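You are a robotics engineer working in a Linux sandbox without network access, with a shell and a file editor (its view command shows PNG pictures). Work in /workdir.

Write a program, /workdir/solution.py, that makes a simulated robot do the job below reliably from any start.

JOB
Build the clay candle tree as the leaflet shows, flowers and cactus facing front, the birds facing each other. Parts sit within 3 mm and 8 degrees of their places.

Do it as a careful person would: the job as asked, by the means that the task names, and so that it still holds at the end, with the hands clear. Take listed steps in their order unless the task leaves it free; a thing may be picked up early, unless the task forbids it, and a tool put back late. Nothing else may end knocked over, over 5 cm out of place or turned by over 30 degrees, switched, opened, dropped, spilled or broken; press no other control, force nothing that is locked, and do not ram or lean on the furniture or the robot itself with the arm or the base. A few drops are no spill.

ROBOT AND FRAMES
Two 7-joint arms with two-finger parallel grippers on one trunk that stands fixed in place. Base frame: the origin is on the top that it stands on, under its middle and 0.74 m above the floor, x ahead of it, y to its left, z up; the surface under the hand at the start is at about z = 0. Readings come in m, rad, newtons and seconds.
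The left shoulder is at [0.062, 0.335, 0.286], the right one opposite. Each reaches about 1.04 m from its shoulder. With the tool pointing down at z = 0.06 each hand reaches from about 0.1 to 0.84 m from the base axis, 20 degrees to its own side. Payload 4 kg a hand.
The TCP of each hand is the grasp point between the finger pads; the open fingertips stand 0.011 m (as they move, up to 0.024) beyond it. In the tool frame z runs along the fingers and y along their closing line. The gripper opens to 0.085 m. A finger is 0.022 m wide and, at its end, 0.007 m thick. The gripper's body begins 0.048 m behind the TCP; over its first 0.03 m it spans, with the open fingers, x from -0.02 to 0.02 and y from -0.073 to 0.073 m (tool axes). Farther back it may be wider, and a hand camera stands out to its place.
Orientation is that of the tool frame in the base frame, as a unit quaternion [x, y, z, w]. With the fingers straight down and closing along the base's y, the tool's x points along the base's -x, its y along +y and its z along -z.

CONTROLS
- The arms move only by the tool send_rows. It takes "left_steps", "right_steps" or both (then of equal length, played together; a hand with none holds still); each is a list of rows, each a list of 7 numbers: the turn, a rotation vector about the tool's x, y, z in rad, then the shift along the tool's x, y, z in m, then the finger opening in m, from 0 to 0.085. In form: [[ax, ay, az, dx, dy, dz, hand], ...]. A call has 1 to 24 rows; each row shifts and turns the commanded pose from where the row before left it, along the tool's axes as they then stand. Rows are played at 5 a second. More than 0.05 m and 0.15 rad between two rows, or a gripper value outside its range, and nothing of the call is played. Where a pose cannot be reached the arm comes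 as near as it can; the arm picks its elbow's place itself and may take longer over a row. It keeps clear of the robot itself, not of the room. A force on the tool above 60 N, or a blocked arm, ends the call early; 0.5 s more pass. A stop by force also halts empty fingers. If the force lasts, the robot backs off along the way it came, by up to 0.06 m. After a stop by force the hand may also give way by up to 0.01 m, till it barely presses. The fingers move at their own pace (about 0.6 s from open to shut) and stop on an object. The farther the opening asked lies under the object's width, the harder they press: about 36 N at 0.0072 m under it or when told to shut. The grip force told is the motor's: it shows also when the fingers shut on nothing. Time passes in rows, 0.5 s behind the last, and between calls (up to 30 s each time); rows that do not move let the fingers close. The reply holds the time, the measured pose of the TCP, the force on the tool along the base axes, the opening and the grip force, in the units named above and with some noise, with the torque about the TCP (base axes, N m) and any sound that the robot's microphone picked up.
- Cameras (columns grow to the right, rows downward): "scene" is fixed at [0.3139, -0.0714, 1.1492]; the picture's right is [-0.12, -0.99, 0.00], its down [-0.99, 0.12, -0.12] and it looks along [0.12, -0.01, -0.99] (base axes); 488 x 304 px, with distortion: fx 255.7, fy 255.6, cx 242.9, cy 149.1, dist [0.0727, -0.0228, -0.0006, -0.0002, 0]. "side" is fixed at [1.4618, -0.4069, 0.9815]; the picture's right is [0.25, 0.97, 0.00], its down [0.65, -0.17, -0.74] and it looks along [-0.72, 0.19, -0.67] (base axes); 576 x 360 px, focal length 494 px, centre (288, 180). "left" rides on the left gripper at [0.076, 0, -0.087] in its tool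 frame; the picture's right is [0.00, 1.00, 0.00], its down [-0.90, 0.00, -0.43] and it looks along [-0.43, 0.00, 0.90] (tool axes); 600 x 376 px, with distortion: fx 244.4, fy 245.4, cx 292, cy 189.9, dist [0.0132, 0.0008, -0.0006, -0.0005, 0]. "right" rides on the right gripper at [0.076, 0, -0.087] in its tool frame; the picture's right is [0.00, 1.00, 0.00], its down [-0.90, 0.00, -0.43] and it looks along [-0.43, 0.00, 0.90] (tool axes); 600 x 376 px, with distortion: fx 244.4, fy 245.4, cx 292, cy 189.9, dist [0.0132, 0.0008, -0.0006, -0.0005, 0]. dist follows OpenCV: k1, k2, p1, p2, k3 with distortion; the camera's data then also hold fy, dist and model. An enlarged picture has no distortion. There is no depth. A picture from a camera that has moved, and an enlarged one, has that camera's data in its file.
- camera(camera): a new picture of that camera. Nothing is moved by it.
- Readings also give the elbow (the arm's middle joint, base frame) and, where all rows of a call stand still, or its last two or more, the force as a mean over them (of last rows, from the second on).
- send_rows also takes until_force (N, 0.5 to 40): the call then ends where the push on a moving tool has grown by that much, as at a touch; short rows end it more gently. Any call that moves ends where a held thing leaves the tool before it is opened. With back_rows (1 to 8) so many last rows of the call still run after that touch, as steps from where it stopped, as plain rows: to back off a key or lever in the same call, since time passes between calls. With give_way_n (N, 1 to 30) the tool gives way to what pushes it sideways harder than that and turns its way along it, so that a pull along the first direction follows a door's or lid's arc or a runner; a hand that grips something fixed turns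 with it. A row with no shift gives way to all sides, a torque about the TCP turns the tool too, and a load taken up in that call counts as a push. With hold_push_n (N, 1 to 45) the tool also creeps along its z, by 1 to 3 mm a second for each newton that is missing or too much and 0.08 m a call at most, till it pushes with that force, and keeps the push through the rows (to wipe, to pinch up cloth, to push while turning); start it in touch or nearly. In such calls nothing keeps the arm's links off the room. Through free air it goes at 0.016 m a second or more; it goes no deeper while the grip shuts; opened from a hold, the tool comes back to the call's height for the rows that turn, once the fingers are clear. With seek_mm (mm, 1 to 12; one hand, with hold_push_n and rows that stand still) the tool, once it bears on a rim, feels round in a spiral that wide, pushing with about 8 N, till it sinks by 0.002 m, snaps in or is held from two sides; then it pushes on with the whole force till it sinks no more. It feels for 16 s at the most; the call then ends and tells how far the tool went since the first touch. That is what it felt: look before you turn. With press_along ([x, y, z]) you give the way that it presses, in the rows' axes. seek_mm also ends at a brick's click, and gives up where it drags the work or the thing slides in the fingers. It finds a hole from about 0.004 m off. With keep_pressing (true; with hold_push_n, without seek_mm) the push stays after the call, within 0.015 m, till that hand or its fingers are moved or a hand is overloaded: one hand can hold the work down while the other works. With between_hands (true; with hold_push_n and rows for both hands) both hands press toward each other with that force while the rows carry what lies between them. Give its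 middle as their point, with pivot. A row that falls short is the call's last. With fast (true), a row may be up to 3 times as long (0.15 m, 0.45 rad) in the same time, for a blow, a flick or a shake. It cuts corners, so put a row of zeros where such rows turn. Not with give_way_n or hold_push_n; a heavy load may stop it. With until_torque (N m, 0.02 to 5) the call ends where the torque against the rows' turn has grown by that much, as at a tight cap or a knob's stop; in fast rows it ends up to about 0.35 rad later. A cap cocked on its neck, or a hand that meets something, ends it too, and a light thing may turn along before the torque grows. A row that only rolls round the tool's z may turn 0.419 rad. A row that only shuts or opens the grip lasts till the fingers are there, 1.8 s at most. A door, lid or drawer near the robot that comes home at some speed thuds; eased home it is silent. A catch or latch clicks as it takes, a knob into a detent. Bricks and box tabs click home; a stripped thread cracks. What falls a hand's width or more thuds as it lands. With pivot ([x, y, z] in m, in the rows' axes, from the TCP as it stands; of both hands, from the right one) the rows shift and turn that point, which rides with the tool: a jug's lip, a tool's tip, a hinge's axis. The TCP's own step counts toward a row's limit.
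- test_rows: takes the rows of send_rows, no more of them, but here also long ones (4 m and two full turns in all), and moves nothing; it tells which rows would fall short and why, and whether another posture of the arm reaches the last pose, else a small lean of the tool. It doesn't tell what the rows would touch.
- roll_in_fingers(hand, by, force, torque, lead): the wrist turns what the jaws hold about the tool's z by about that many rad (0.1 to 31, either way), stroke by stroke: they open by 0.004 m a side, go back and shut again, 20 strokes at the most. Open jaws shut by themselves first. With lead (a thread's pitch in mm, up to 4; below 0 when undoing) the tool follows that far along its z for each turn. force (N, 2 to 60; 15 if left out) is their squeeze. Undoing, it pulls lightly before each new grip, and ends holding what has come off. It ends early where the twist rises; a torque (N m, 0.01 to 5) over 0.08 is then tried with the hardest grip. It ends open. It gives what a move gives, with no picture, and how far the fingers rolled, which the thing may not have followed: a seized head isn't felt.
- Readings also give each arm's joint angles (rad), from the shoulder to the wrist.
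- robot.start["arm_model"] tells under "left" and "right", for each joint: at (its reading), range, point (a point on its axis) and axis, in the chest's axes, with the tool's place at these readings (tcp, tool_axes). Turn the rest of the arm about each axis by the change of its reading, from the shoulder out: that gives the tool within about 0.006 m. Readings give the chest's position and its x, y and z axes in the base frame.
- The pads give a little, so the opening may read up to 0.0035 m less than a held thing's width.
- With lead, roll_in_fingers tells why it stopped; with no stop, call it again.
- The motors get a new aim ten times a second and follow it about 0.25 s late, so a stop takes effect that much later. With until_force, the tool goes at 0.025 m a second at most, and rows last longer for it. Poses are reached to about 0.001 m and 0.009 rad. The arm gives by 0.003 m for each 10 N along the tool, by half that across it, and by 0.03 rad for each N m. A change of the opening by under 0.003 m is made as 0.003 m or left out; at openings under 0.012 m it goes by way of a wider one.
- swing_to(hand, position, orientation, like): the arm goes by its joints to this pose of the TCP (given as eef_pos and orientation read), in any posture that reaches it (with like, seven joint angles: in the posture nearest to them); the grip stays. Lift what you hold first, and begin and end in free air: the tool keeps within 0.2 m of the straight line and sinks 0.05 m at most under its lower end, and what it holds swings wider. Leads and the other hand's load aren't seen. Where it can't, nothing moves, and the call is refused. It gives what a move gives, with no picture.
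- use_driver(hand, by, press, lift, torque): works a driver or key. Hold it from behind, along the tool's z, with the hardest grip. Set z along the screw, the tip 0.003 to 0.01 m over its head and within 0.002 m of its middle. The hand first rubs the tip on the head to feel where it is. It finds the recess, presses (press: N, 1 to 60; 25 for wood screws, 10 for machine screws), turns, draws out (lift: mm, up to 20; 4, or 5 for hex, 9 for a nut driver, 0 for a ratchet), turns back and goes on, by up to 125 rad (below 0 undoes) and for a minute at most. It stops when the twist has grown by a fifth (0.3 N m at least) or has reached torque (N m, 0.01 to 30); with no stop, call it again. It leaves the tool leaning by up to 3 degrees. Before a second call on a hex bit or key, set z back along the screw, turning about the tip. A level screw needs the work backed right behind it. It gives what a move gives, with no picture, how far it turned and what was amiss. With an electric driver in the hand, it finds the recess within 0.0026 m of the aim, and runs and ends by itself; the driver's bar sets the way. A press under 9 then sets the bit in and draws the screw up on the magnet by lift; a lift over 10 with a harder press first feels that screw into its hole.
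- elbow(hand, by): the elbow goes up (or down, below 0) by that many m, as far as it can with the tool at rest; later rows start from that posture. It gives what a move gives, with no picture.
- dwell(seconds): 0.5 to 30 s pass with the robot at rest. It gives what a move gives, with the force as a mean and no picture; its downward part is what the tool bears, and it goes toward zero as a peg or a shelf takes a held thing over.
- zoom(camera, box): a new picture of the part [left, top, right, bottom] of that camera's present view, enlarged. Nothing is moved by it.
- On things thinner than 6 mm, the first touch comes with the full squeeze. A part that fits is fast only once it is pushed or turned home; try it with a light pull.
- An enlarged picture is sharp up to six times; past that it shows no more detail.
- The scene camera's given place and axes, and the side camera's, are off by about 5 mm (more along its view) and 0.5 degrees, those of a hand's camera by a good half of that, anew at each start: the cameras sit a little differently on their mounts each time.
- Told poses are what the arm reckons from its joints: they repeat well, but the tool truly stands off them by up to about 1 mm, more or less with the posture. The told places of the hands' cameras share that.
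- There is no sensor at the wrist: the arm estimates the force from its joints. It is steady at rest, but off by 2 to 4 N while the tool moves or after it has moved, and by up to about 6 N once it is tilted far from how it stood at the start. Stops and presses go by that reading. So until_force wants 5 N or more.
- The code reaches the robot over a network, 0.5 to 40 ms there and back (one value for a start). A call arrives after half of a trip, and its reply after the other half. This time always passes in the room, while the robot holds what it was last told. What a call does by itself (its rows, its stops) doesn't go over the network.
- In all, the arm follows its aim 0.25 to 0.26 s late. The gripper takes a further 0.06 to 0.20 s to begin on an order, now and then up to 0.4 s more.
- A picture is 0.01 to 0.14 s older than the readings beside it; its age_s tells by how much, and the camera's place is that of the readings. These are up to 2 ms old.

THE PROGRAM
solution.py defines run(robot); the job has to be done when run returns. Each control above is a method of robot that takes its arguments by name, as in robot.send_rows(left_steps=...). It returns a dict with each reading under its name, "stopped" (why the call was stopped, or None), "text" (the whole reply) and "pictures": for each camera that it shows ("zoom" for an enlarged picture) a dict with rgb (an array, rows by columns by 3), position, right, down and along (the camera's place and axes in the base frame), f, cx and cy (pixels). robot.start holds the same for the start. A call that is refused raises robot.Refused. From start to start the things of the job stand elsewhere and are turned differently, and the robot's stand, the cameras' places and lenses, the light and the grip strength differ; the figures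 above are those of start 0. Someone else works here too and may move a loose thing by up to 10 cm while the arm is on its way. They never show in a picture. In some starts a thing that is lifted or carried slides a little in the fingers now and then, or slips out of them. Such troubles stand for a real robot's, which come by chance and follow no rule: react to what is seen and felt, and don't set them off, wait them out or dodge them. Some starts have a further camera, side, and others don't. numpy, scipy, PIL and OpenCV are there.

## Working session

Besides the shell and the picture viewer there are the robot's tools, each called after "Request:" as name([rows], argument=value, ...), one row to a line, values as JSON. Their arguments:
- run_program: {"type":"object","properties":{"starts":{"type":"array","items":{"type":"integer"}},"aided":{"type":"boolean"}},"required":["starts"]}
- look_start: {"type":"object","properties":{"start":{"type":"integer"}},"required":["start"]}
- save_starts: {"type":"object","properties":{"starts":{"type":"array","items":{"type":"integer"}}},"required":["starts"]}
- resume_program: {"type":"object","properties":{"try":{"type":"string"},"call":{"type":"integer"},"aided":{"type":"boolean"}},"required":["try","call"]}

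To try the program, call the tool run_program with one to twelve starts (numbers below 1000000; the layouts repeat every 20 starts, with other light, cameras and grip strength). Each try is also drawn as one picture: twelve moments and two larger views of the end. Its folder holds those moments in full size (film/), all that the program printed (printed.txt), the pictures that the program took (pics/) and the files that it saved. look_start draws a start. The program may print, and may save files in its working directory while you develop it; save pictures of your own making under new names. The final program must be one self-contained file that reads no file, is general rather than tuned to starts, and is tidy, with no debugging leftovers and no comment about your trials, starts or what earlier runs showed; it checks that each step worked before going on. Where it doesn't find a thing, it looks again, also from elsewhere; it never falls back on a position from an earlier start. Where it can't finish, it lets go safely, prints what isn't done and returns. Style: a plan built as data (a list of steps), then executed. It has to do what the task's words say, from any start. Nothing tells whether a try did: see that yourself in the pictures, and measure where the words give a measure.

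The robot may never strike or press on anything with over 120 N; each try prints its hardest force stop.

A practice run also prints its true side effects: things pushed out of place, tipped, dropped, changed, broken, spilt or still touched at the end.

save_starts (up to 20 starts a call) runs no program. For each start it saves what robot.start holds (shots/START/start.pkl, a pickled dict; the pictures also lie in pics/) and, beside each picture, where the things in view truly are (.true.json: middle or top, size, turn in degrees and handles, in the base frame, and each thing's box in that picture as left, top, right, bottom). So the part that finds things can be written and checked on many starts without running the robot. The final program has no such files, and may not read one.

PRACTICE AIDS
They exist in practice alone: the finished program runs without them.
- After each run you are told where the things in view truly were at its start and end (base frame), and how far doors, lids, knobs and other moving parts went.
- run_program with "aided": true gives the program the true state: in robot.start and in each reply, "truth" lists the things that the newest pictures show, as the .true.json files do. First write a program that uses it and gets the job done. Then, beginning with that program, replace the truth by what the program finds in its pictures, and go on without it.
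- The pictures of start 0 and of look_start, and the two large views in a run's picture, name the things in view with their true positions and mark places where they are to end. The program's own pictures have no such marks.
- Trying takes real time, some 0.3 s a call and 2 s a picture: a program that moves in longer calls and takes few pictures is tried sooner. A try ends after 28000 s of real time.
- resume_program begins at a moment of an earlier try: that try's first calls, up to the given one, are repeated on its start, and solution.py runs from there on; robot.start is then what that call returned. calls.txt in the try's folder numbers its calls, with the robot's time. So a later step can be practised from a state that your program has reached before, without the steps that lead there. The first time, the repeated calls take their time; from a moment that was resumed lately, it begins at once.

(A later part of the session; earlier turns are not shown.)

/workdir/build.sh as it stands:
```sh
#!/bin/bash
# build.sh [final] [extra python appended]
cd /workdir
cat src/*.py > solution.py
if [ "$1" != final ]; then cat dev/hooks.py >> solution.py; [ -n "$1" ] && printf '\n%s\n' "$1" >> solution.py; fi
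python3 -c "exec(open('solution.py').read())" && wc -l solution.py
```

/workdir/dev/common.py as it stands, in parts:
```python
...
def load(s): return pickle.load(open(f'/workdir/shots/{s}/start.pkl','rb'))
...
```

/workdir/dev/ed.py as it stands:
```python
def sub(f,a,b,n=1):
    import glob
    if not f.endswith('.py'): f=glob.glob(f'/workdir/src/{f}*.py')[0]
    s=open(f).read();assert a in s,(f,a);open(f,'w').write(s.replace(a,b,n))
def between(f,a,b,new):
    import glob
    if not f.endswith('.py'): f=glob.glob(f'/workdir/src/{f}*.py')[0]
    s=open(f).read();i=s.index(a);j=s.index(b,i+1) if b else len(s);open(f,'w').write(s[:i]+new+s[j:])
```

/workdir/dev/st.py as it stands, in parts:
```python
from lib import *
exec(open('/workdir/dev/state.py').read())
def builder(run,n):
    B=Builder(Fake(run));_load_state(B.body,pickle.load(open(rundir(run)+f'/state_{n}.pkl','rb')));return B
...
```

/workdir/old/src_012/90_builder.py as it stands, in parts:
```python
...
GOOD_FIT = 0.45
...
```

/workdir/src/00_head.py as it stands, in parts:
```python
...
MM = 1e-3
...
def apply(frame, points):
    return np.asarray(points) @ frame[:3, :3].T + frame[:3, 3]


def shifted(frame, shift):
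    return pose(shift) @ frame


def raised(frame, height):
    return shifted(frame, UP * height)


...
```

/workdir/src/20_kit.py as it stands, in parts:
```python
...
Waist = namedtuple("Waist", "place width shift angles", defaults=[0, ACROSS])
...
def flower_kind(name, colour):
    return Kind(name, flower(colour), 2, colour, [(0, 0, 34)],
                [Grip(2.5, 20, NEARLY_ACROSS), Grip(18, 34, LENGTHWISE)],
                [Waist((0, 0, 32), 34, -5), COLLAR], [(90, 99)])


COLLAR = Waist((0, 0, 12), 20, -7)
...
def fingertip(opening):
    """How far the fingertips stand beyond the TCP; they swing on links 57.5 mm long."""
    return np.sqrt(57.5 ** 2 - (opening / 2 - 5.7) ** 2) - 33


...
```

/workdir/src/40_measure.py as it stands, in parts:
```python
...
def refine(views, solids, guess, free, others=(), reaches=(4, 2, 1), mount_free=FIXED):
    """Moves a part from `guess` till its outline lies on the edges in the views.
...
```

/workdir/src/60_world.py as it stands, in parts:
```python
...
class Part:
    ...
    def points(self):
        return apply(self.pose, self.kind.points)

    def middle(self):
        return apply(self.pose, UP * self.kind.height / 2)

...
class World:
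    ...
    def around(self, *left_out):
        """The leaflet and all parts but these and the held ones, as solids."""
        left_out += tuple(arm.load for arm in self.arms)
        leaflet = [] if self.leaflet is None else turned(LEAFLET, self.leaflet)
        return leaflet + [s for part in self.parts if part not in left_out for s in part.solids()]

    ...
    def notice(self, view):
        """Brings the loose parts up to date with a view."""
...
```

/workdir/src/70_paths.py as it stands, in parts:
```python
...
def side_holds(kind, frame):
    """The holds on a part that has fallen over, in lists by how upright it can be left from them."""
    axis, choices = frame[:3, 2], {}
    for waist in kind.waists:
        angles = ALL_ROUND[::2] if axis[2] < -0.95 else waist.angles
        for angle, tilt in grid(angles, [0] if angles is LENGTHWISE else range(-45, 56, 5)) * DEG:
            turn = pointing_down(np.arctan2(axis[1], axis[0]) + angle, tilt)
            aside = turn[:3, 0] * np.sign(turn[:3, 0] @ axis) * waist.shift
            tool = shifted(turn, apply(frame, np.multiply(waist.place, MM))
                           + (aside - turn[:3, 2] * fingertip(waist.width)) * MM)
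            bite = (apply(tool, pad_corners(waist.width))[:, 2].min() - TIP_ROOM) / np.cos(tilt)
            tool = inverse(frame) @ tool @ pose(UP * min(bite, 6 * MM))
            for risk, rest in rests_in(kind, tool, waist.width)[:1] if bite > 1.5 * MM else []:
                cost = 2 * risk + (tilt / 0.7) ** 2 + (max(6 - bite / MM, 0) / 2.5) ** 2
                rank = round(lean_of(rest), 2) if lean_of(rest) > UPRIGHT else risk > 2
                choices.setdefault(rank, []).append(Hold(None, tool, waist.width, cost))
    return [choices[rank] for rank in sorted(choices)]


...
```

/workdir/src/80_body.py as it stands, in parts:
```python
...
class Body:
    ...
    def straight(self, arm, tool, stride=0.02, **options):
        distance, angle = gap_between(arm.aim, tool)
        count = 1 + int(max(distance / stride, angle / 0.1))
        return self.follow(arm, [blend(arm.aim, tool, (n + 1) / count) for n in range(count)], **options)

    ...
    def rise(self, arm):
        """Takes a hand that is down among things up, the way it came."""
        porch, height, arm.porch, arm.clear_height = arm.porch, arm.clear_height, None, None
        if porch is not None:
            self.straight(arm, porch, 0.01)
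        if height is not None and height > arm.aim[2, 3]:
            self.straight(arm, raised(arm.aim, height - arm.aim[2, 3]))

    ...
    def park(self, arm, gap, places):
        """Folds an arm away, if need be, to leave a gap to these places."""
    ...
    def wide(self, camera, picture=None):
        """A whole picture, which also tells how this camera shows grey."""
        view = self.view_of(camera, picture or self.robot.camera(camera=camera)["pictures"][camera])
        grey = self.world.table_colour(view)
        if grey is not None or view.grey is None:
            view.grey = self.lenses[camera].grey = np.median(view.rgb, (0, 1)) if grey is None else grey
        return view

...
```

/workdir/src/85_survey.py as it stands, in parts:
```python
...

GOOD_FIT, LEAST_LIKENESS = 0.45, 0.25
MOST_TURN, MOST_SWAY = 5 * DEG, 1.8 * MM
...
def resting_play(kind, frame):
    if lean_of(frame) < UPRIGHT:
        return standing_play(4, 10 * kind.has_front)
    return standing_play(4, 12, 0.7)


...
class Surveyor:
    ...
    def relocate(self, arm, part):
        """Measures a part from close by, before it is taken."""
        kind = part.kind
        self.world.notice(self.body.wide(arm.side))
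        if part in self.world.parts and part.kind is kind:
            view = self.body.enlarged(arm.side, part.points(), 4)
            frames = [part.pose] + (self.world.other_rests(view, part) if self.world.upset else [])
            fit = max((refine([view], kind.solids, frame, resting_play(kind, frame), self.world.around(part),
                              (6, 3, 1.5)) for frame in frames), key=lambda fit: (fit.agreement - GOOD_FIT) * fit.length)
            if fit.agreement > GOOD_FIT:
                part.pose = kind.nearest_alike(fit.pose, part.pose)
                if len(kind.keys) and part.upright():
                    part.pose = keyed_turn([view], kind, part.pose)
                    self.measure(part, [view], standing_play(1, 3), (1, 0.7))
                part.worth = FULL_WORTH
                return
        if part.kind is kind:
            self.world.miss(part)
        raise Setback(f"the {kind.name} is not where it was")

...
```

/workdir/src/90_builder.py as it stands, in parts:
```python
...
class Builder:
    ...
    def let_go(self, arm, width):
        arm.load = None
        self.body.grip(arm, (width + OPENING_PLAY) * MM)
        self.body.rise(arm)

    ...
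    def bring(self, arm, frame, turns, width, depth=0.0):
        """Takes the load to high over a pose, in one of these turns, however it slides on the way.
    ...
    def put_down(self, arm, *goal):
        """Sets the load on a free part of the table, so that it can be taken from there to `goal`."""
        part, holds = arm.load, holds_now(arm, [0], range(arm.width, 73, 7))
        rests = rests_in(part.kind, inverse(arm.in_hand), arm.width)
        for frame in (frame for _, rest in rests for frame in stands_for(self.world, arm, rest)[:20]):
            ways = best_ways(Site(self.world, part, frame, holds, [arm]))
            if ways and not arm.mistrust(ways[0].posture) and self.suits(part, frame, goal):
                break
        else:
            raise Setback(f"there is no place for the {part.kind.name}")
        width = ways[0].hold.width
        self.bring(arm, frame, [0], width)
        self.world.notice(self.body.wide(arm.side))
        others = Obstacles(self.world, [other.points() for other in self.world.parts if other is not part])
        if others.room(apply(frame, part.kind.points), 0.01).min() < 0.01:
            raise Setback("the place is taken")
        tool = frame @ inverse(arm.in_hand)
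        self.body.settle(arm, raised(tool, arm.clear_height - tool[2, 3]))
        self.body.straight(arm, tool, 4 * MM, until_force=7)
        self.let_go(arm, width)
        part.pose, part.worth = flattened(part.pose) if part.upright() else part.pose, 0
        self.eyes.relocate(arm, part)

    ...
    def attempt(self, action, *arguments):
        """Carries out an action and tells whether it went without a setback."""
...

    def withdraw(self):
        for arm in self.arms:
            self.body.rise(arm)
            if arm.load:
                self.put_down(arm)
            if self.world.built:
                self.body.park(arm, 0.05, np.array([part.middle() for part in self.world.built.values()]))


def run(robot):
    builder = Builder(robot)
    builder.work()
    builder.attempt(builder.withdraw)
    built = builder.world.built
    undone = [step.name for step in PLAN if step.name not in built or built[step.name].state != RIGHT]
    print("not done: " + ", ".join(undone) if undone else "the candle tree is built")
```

View /tmp/m.png

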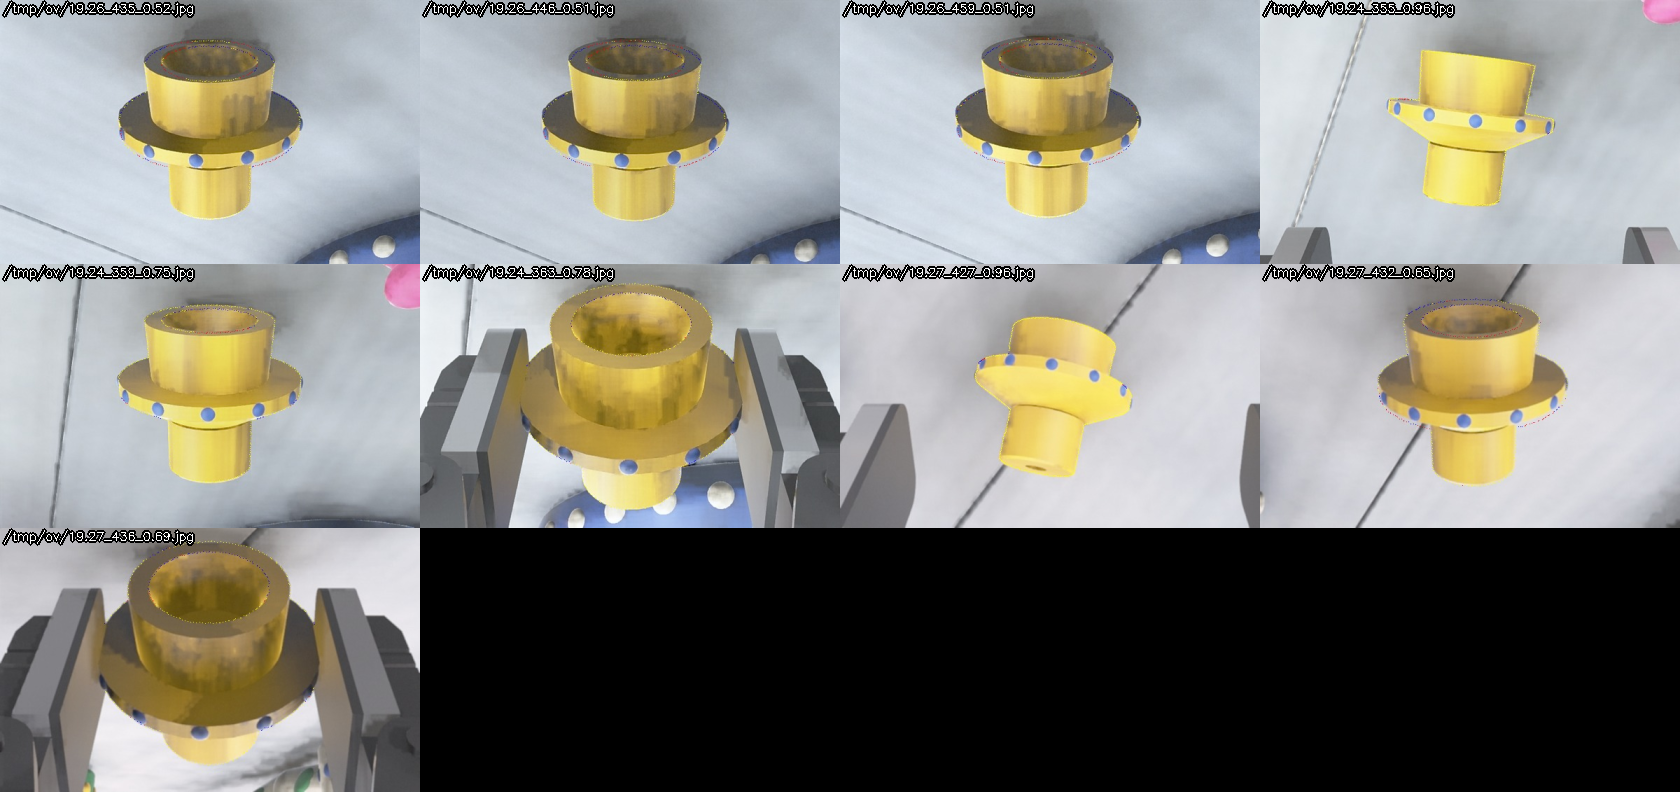

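```bash
cd /workdir; cat dev/ed.py; cat > /tmp/p.py <<'E'
import sys;sys.path.insert(0,'/workdir/dev')
from ed import *
sub('20','[Waist((0, 0, 32), 34, -5), COLLAR], [(90, 99)])','[Waist((0, 0, 32), 34, -5), Waist((0, 0, 12), 20, 8), COLLAR], [(90, 99), (0, 78)])')
sub('70','''    axis, choices = frame[:3, 2], {}
    for waist in kind.waists:
        angles''','''    axis, surface, choices = frame[:3, 2], cKDTree(apply(frame, kind.points)), {}
    for waist in kind.waists:
        place = apply(frame, np.multiply(waist.place, MM))
        angles''')
sub('70','''            tool = shifted(turn, apply(frame, np.multiply(waist.place, MM))
                           + (aside - turn[:3, 2] * fingertip(waist.width)) * MM)
''','''            tool = shifted(turn, place + (aside - turn[:3, 2] * fingertip(waist.width)) * MM)
            if surface.query(place + turn[:3, 1] * waist.width / 2 * MM)[0] > 5 * MM:
                continue
''')
sub('85','''            fit = max((refine([view], kind.solids, frame, resting_play(kind, frame), self.world.around(part),
                              (6, 3, 1.5)) for frame in frames), key=lambda fit: (fit.agreement - GOOD_FIT) * fit.length)
''','''            fits = [refine([view], kind.solids, frame, resting_play(kind, frame), self.world.around(part),
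                           (6, 3, 1.5)) for frame in frames]
            fit = max(fits, key=lambda fit: (fit.agreement - CHANCE_FIT) * fit.length)
''')
sub('85','GOOD_FIT, LEAST_LIKENESS = 0.45, 0.25','CHANCE_FIT, GOOD_FIT, LEAST_LIKENESS = 0.3, 0.45, 0.25')
sub('90','''        self.bring(arm, frame, [0], width)
        self.world.notice(self.body.wide(arm.side))
''','''        if self.bring(arm, frame, [0], width):
            self.world.notice(self.body.wide(arm.side))
''')
between('90','    def withdraw(self):','def run(robot):','''    def withdraw(self, arm):
        """Empties a hand, at worst by setting its load down right where it is, and takes it off the tree."""
        self.body.rise(arm)
        for _ in range(3):
            if arm.load:
                self.attempt(self.put_down, arm)
        if arm.load:
            arm.clear_height = arm.aim[2, 3]
            self.body.straight(arm, raised(arm.aim, -arm.load.points()[:, 2].min()), 4 * MM, until_force=6)
            self.let_go(arm, arm.width)
        if self.world.built:
            self.body.park(arm, 0.05, np.array([part.middle() for part in self.world.built.values()]))


''')
sub('90','''    builder.attempt(builder.withdraw)
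''','''    for arm in builder.arms:
        builder.attempt(builder.withdraw, arm)
''')
E
cd dev; ../py /tmp/p.py; tail -25 ../src/90_builder.py; cat t30.py; ../py t30.py
```

```text
def sub(f,a,b,n=1):
    import glob
    if not f.endswith('.py'): f=glob.glob(f'/workdir/src/{f}*.py')[0]
    s=open(f).read();assert a in s,(f,a);open(f,'w').write(s.replace(a,b,n))
def between(f,a,b,new):
    import glob
    if not f.endswith('.py'): f=glob.glob(f'/workdir/src/{f}*.py')[0]
    s=open(f).read();i=s.index(a);j=s.index(b,i+1) if b else len(s);open(f,'w').write(s[:i]+new+s[j:])
                if self.attempt(self.add, step):
                    self.body.forgive()

    def withdraw(self, arm):
        """Empties a hand, at worst by setting its load down right where it is, and takes it off the tree."""
        self.body.rise(arm)
        for _ in range(3):
            if arm.load:
                self.attempt(self.put_down, arm)
        if arm.load:
            arm.clear_height = arm.aim[2, 3]
            self.body.straight(arm, raised(arm.aim, -arm.load.points()[:, 2].min()), 4 * MM, until_force=6)
            self.let_go(arm, arm.width)
        if self.world.built:
            self.body.park(arm, 0.05, np.array([part.middle() for part in self.world.built.values()]))


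def run(robot):
    builder = Builder(robot)
    builder.work()
    for arm in builder.arms:
        builder.attempt(builder.withdraw, arm)
    built = builder.world.built
    undone = [step.name for step in PLAN if step.name not in built or built[step.name].state != RIGHT]
    print("not done: " + ", ".join(undone) if undone else "the candle tree is built")
from t28 import *
B=synth(1);w=B.world;w.parts=[w.built['foot']];w.built['foot'].pose=pose((.9,.9,0));w.leaflet=pose((2,2,0));w.unexplored=LOOSE_HEIGHT
for k in KIT:
    if k is FOOT or (sys.argv[1:] and k.name not in sys.argv[1:]): continue
    fine=surface_points(k.solids,.7*MM)
    for f in k.falls:
        f=pose((.4,0,0))@yawed(np.pi/2)@f;part=Part(k,f,1)
        ch=side_holds(k,f);out=[]
        for hs in ch[:3]:
            site=Site(w,part,f,hs,w.arms)
            ok=list({id(x.hold):x.hold for x in site.ways if site.room(x)>FINGER_ROOM}.values())
            ways=best_ways(site)
            if not ways: out.append('none');continue
            h=ways[0].hold;r,rest=rests_in(k,h.tool,h.width)[0]
            T=f@h.tool;P=apply(inverse(h.tool),fine)/MM;tip=fingertip(h.width);P=P[(abs(P[:,0])<11)&(P[:,2]<tip)&(abs(P[:,1])<h.width/2+6)]
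            c=P[P[:,1]>P[:,1].max()-.15]
            out.append('%d/%d: room%.1f tilt%.0f w%.1f x%.0f..%.0f bite%.1f -> lean%.0f drop%.1f slant%.0f'%(len(ok),len(hs),site.room(ways[0])/MM,np.arccos(min(-T[2,2],1))/DEG,np.ptp(P[:,1]),c[:,0].min(),c[:,0].max(),tip-c[:,2].min(),lean_of(rest)/DEG,apply(rest,k.points)[:,2].min()/MM,np.arccos(min(-(rest@h.tool)[2,2],1))/DEG))
        print(k.name,'L%.0f'%(lean_of(f)/DEG),*out,sep=' | ')
cactus | L100 | 9/12: room5.8 tilt30 w23.4 x3..7 bite5.9 -> lean2 drop0.0 slant68 | 10/10: room6.3 tilt15 w23.4 x3..7 bite6.6 -> lean12 drop1.8 slant73 | 42/42: room6.7 tilt0 w19.7 x-9..4 bite9.5 -> lean100 drop0.0 slant0
pineapple | L85 | 16/18: room6.7 tilt30 w24.8 x-2..2 bite8.0 -> lean0 drop0.0 slant55 | 2/2: room6.7 tilt15 w24.8 x-2..2 bite8.0 -> lean16 drop0.0 slant54 | 20/21: room6.8 tilt0 w24.8 x-2..2 bite7.9 -> lean85 drop0.0 slant0
long bough | L90 | 17/19: room4.6 tilt10 w37.6 x-11..-10 bite7.4 -> lean8 drop0.0 slant72 | 2/2: room4.6 tilt10 w37.6 x10..11 bite7.4 -> lean24 drop0.0 slant56 | 13/21: room4.7 tilt0 w37.6 x11..11 bite8.1 -> lean90 drop0.0 slant0
long bough | L114 | 2/8: room3.0 tilt45 w37.6 x-11..-10 bite3.5 -> lean4 drop0.0 slant65 | 2/4: room2.6 tilt20 w37.6 x-11..-11 bite8.2 -> lean20 drop0.0 slant74 | 10/24: room3.6 tilt5 w37.6 x10..11 bite8.5 -> lean90 drop0.0 slant19
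yellow flower | L99 | 11/15: room6.9 tilt40 w33.4 x-10..0 bite6.4 -> lean6 drop0.0 slant53 | 12/14: room6.9 tilt10 w33.4 x-1..10 bite5.8 -> lean17 drop0.0 slant72 | 37/56: room6.9 tilt0 w33.4 x-11..1 bite7.6 -> lean78 drop0.0 slant21
yellow flower | L78 | 22/23: room6.7 tilt25 w19.7 x7..11 bite6.7 -> lean3 drop0.0 slant50 | 13/13: room6.8 tilt10 w19.7 x6..11 bite7.8 -> lean17 drop0.0 slant51 | 35/35: room6.8 tilt0 w19.7 x6..11 bite7.8 -> lean78 drop0.0 slant0
pink flower | L99 | 11/15: room6.9 tilt40 w33.4 x-10..0 bite6.4 -> lean6 drop0.0 slant53 | 12/14: room6.9 tilt10 w33.4 x-1..10 bite5.8 -> lean17 drop0.0 slant72 | 37/56: room6.9 tilt0 w33.4 x-11..1 bite7.6 -> lean78 drop0.0 slant21
pink flower | L78 | 22/23: room6.7 tilt25 w19.7 x7..11 bite6.7 -> lean3 drop0.0 slant50 | 13/13: room6.8 tilt10 w19.7 x6..11 bite7.8 -> lean17 drop0.0 slant51 | 35/35: room6.8 tilt0 w19.7 x6..11 bite7.8 -> lean78 drop0.0 slant0
tall bead | L90 | 18/19: room6.7 tilt35 w37.6 x-10..11 bite14.2 -> lean4 drop0.0 slant51 | 2/2: room6.7 tilt10 w37.6 x-11..11 bite10.0 -> lean24 drop1.5 slant56 | 20/20: room6.7 tilt0 w37.6 x-11..11 bite8.1 -> lean90 drop0.0 slant0
short bough | L90 | 30/40: room3.7 tilt25 w21.8 x7..11 bite8.1 -> lean4 drop0.0 slant61 | 4/4: room4.4 tilt5 w21.8 x7..11 bite7.7 -> lean24 drop0.0 slant61 | 24/44: room5.2 tilt0 w21.9 x10..11 bite7.1 -> lean90 drop0.0 slant0
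short bough | L128 | 4/44: room5.6 tilt0 w20.8 x10..11 bite5.6 -> lean90 drop0.0 slant38 | none
short bead | L90 | 16/17: room6.7 tilt40 w37.6 x-3..10 bite8.7 -> lean0 drop0.0 slant50 | 3/3: room6.7 tilt15 w37.6 x-2..11 bite8.5 -> lean24 drop0.0 slant51 | 21/21: room6.7 tilt0 w37.6 x-2..10 bite8.1 -> lean90 drop0.0 slant0
bird | L93 | 13/19: room5.5 tilt35 w55.2 x-2..-1 bite7.4 -> lean3 drop0.0 slant55 | 2/11: room5.4 tilt20 w55.2 x-3..-2 bite8.8 -> lean17 drop0.0 slant56 | 31/40: room5.5 tilt0 w55.2 x-3..-2 bite8.6 -> lean93 drop0.0 slant0
bird | L93 | 13/19: room5.3 tilt35 w55.2 x-3..-3 bite3.2 -> lean3 drop0.0 slant55 | 9/11: room5.3 tilt20 w55.2 x-3..-3 bite4.2 -> lean17 drop0.0 slant56 | 40/40: room5.4 tilt0 w55.2 x-2..-2 bite4.0 -> lean93 drop0.0 slant0
cup | L60 | 26/27: room6.6 tilt10 w42.0 x-2..2 bite8.7 -> lean0 drop0.0 slant50 | 3/3: room6.6 tilt10 w42.0 x-2..2 bite8.7 -> lean18 drop0.0 slant52 | 11/11: room6.6 tilt15 w42.0 x-2..2 bite8.6 -> lean60 drop0.0 slant15
cup | L117 | 4/5: room6.6 tilt50 w42.0 x-2..2 bite8.7 -> lean3 drop0.0 slant64 | 2/2: room6.6 tilt30 w42.0 x-2..2 bite8.4 -> lean18 drop0.0 slant69 | 16/16: room6.6 tilt10 w42.0 x-2..2 bite7.8 -> lean60 drop0.0 slant47
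cup | L180 | 12/24: room6.7 tilt50 w42.0 x-2..2 bite8.1 -> lean60 drop3.3 slant70 | 204/204: room6.6 tilt15 w42.0 x-3..2 bite7.8 -> lean117 drop0.0 slant48 | 12/12: room6.6 tilt5 w42.0 x-2..2 bite7.6 -> lean180 drop0.0 slant5
candle | L90 | 9/9: room6.7 tilt30 w17.7 x-11..7 bite10.5 -> lean2 drop0.3 slant58 | 2/2: room6.7 tilt5 w17.7 x-10..11 bite8.3 -> lean10 drop0.0 slant75 | 19/19: room6.7 tilt0 w17.7 x-10..10 bite7.4 -> lean90 drop0.0 slant0
```

```bash
cd /workdir; ./build.sh; ./py dev/lint.py | head -20; cd dev; timeout 550 ../py sim.py 1 2 2>&1 | tail -6 | cut -c1-200
```

```text
2564 solution.py
undefined []
unused ['run']
unread attrs ['force']
unknown attrs ['astype']
long 10 lines 2347
    B.work();B.attempt(B.withdraw)
             ~~~~~~~~~^^^^^^^^^^^^
  File "/workdir/dev/sim.py", line 51, in attempt
    try: action(*a)
         ~~~~~~^^^^
TypeError: Builder.withdraw() missing 1 required positional argument: 'arm'
```

```bash
cd /workdir/dev; sed -i 's/B.attempt(B.withdraw)/[B.attempt(B.withdraw,a) for a in B.arms]/' sim.py; timeout 550 ../py sim.py 1 2 2>&1 | tail -6 | cut -c1-200
```

```text
1 ok t395 sw75 cpu111
2 ok t446 sw84 cpu99
```

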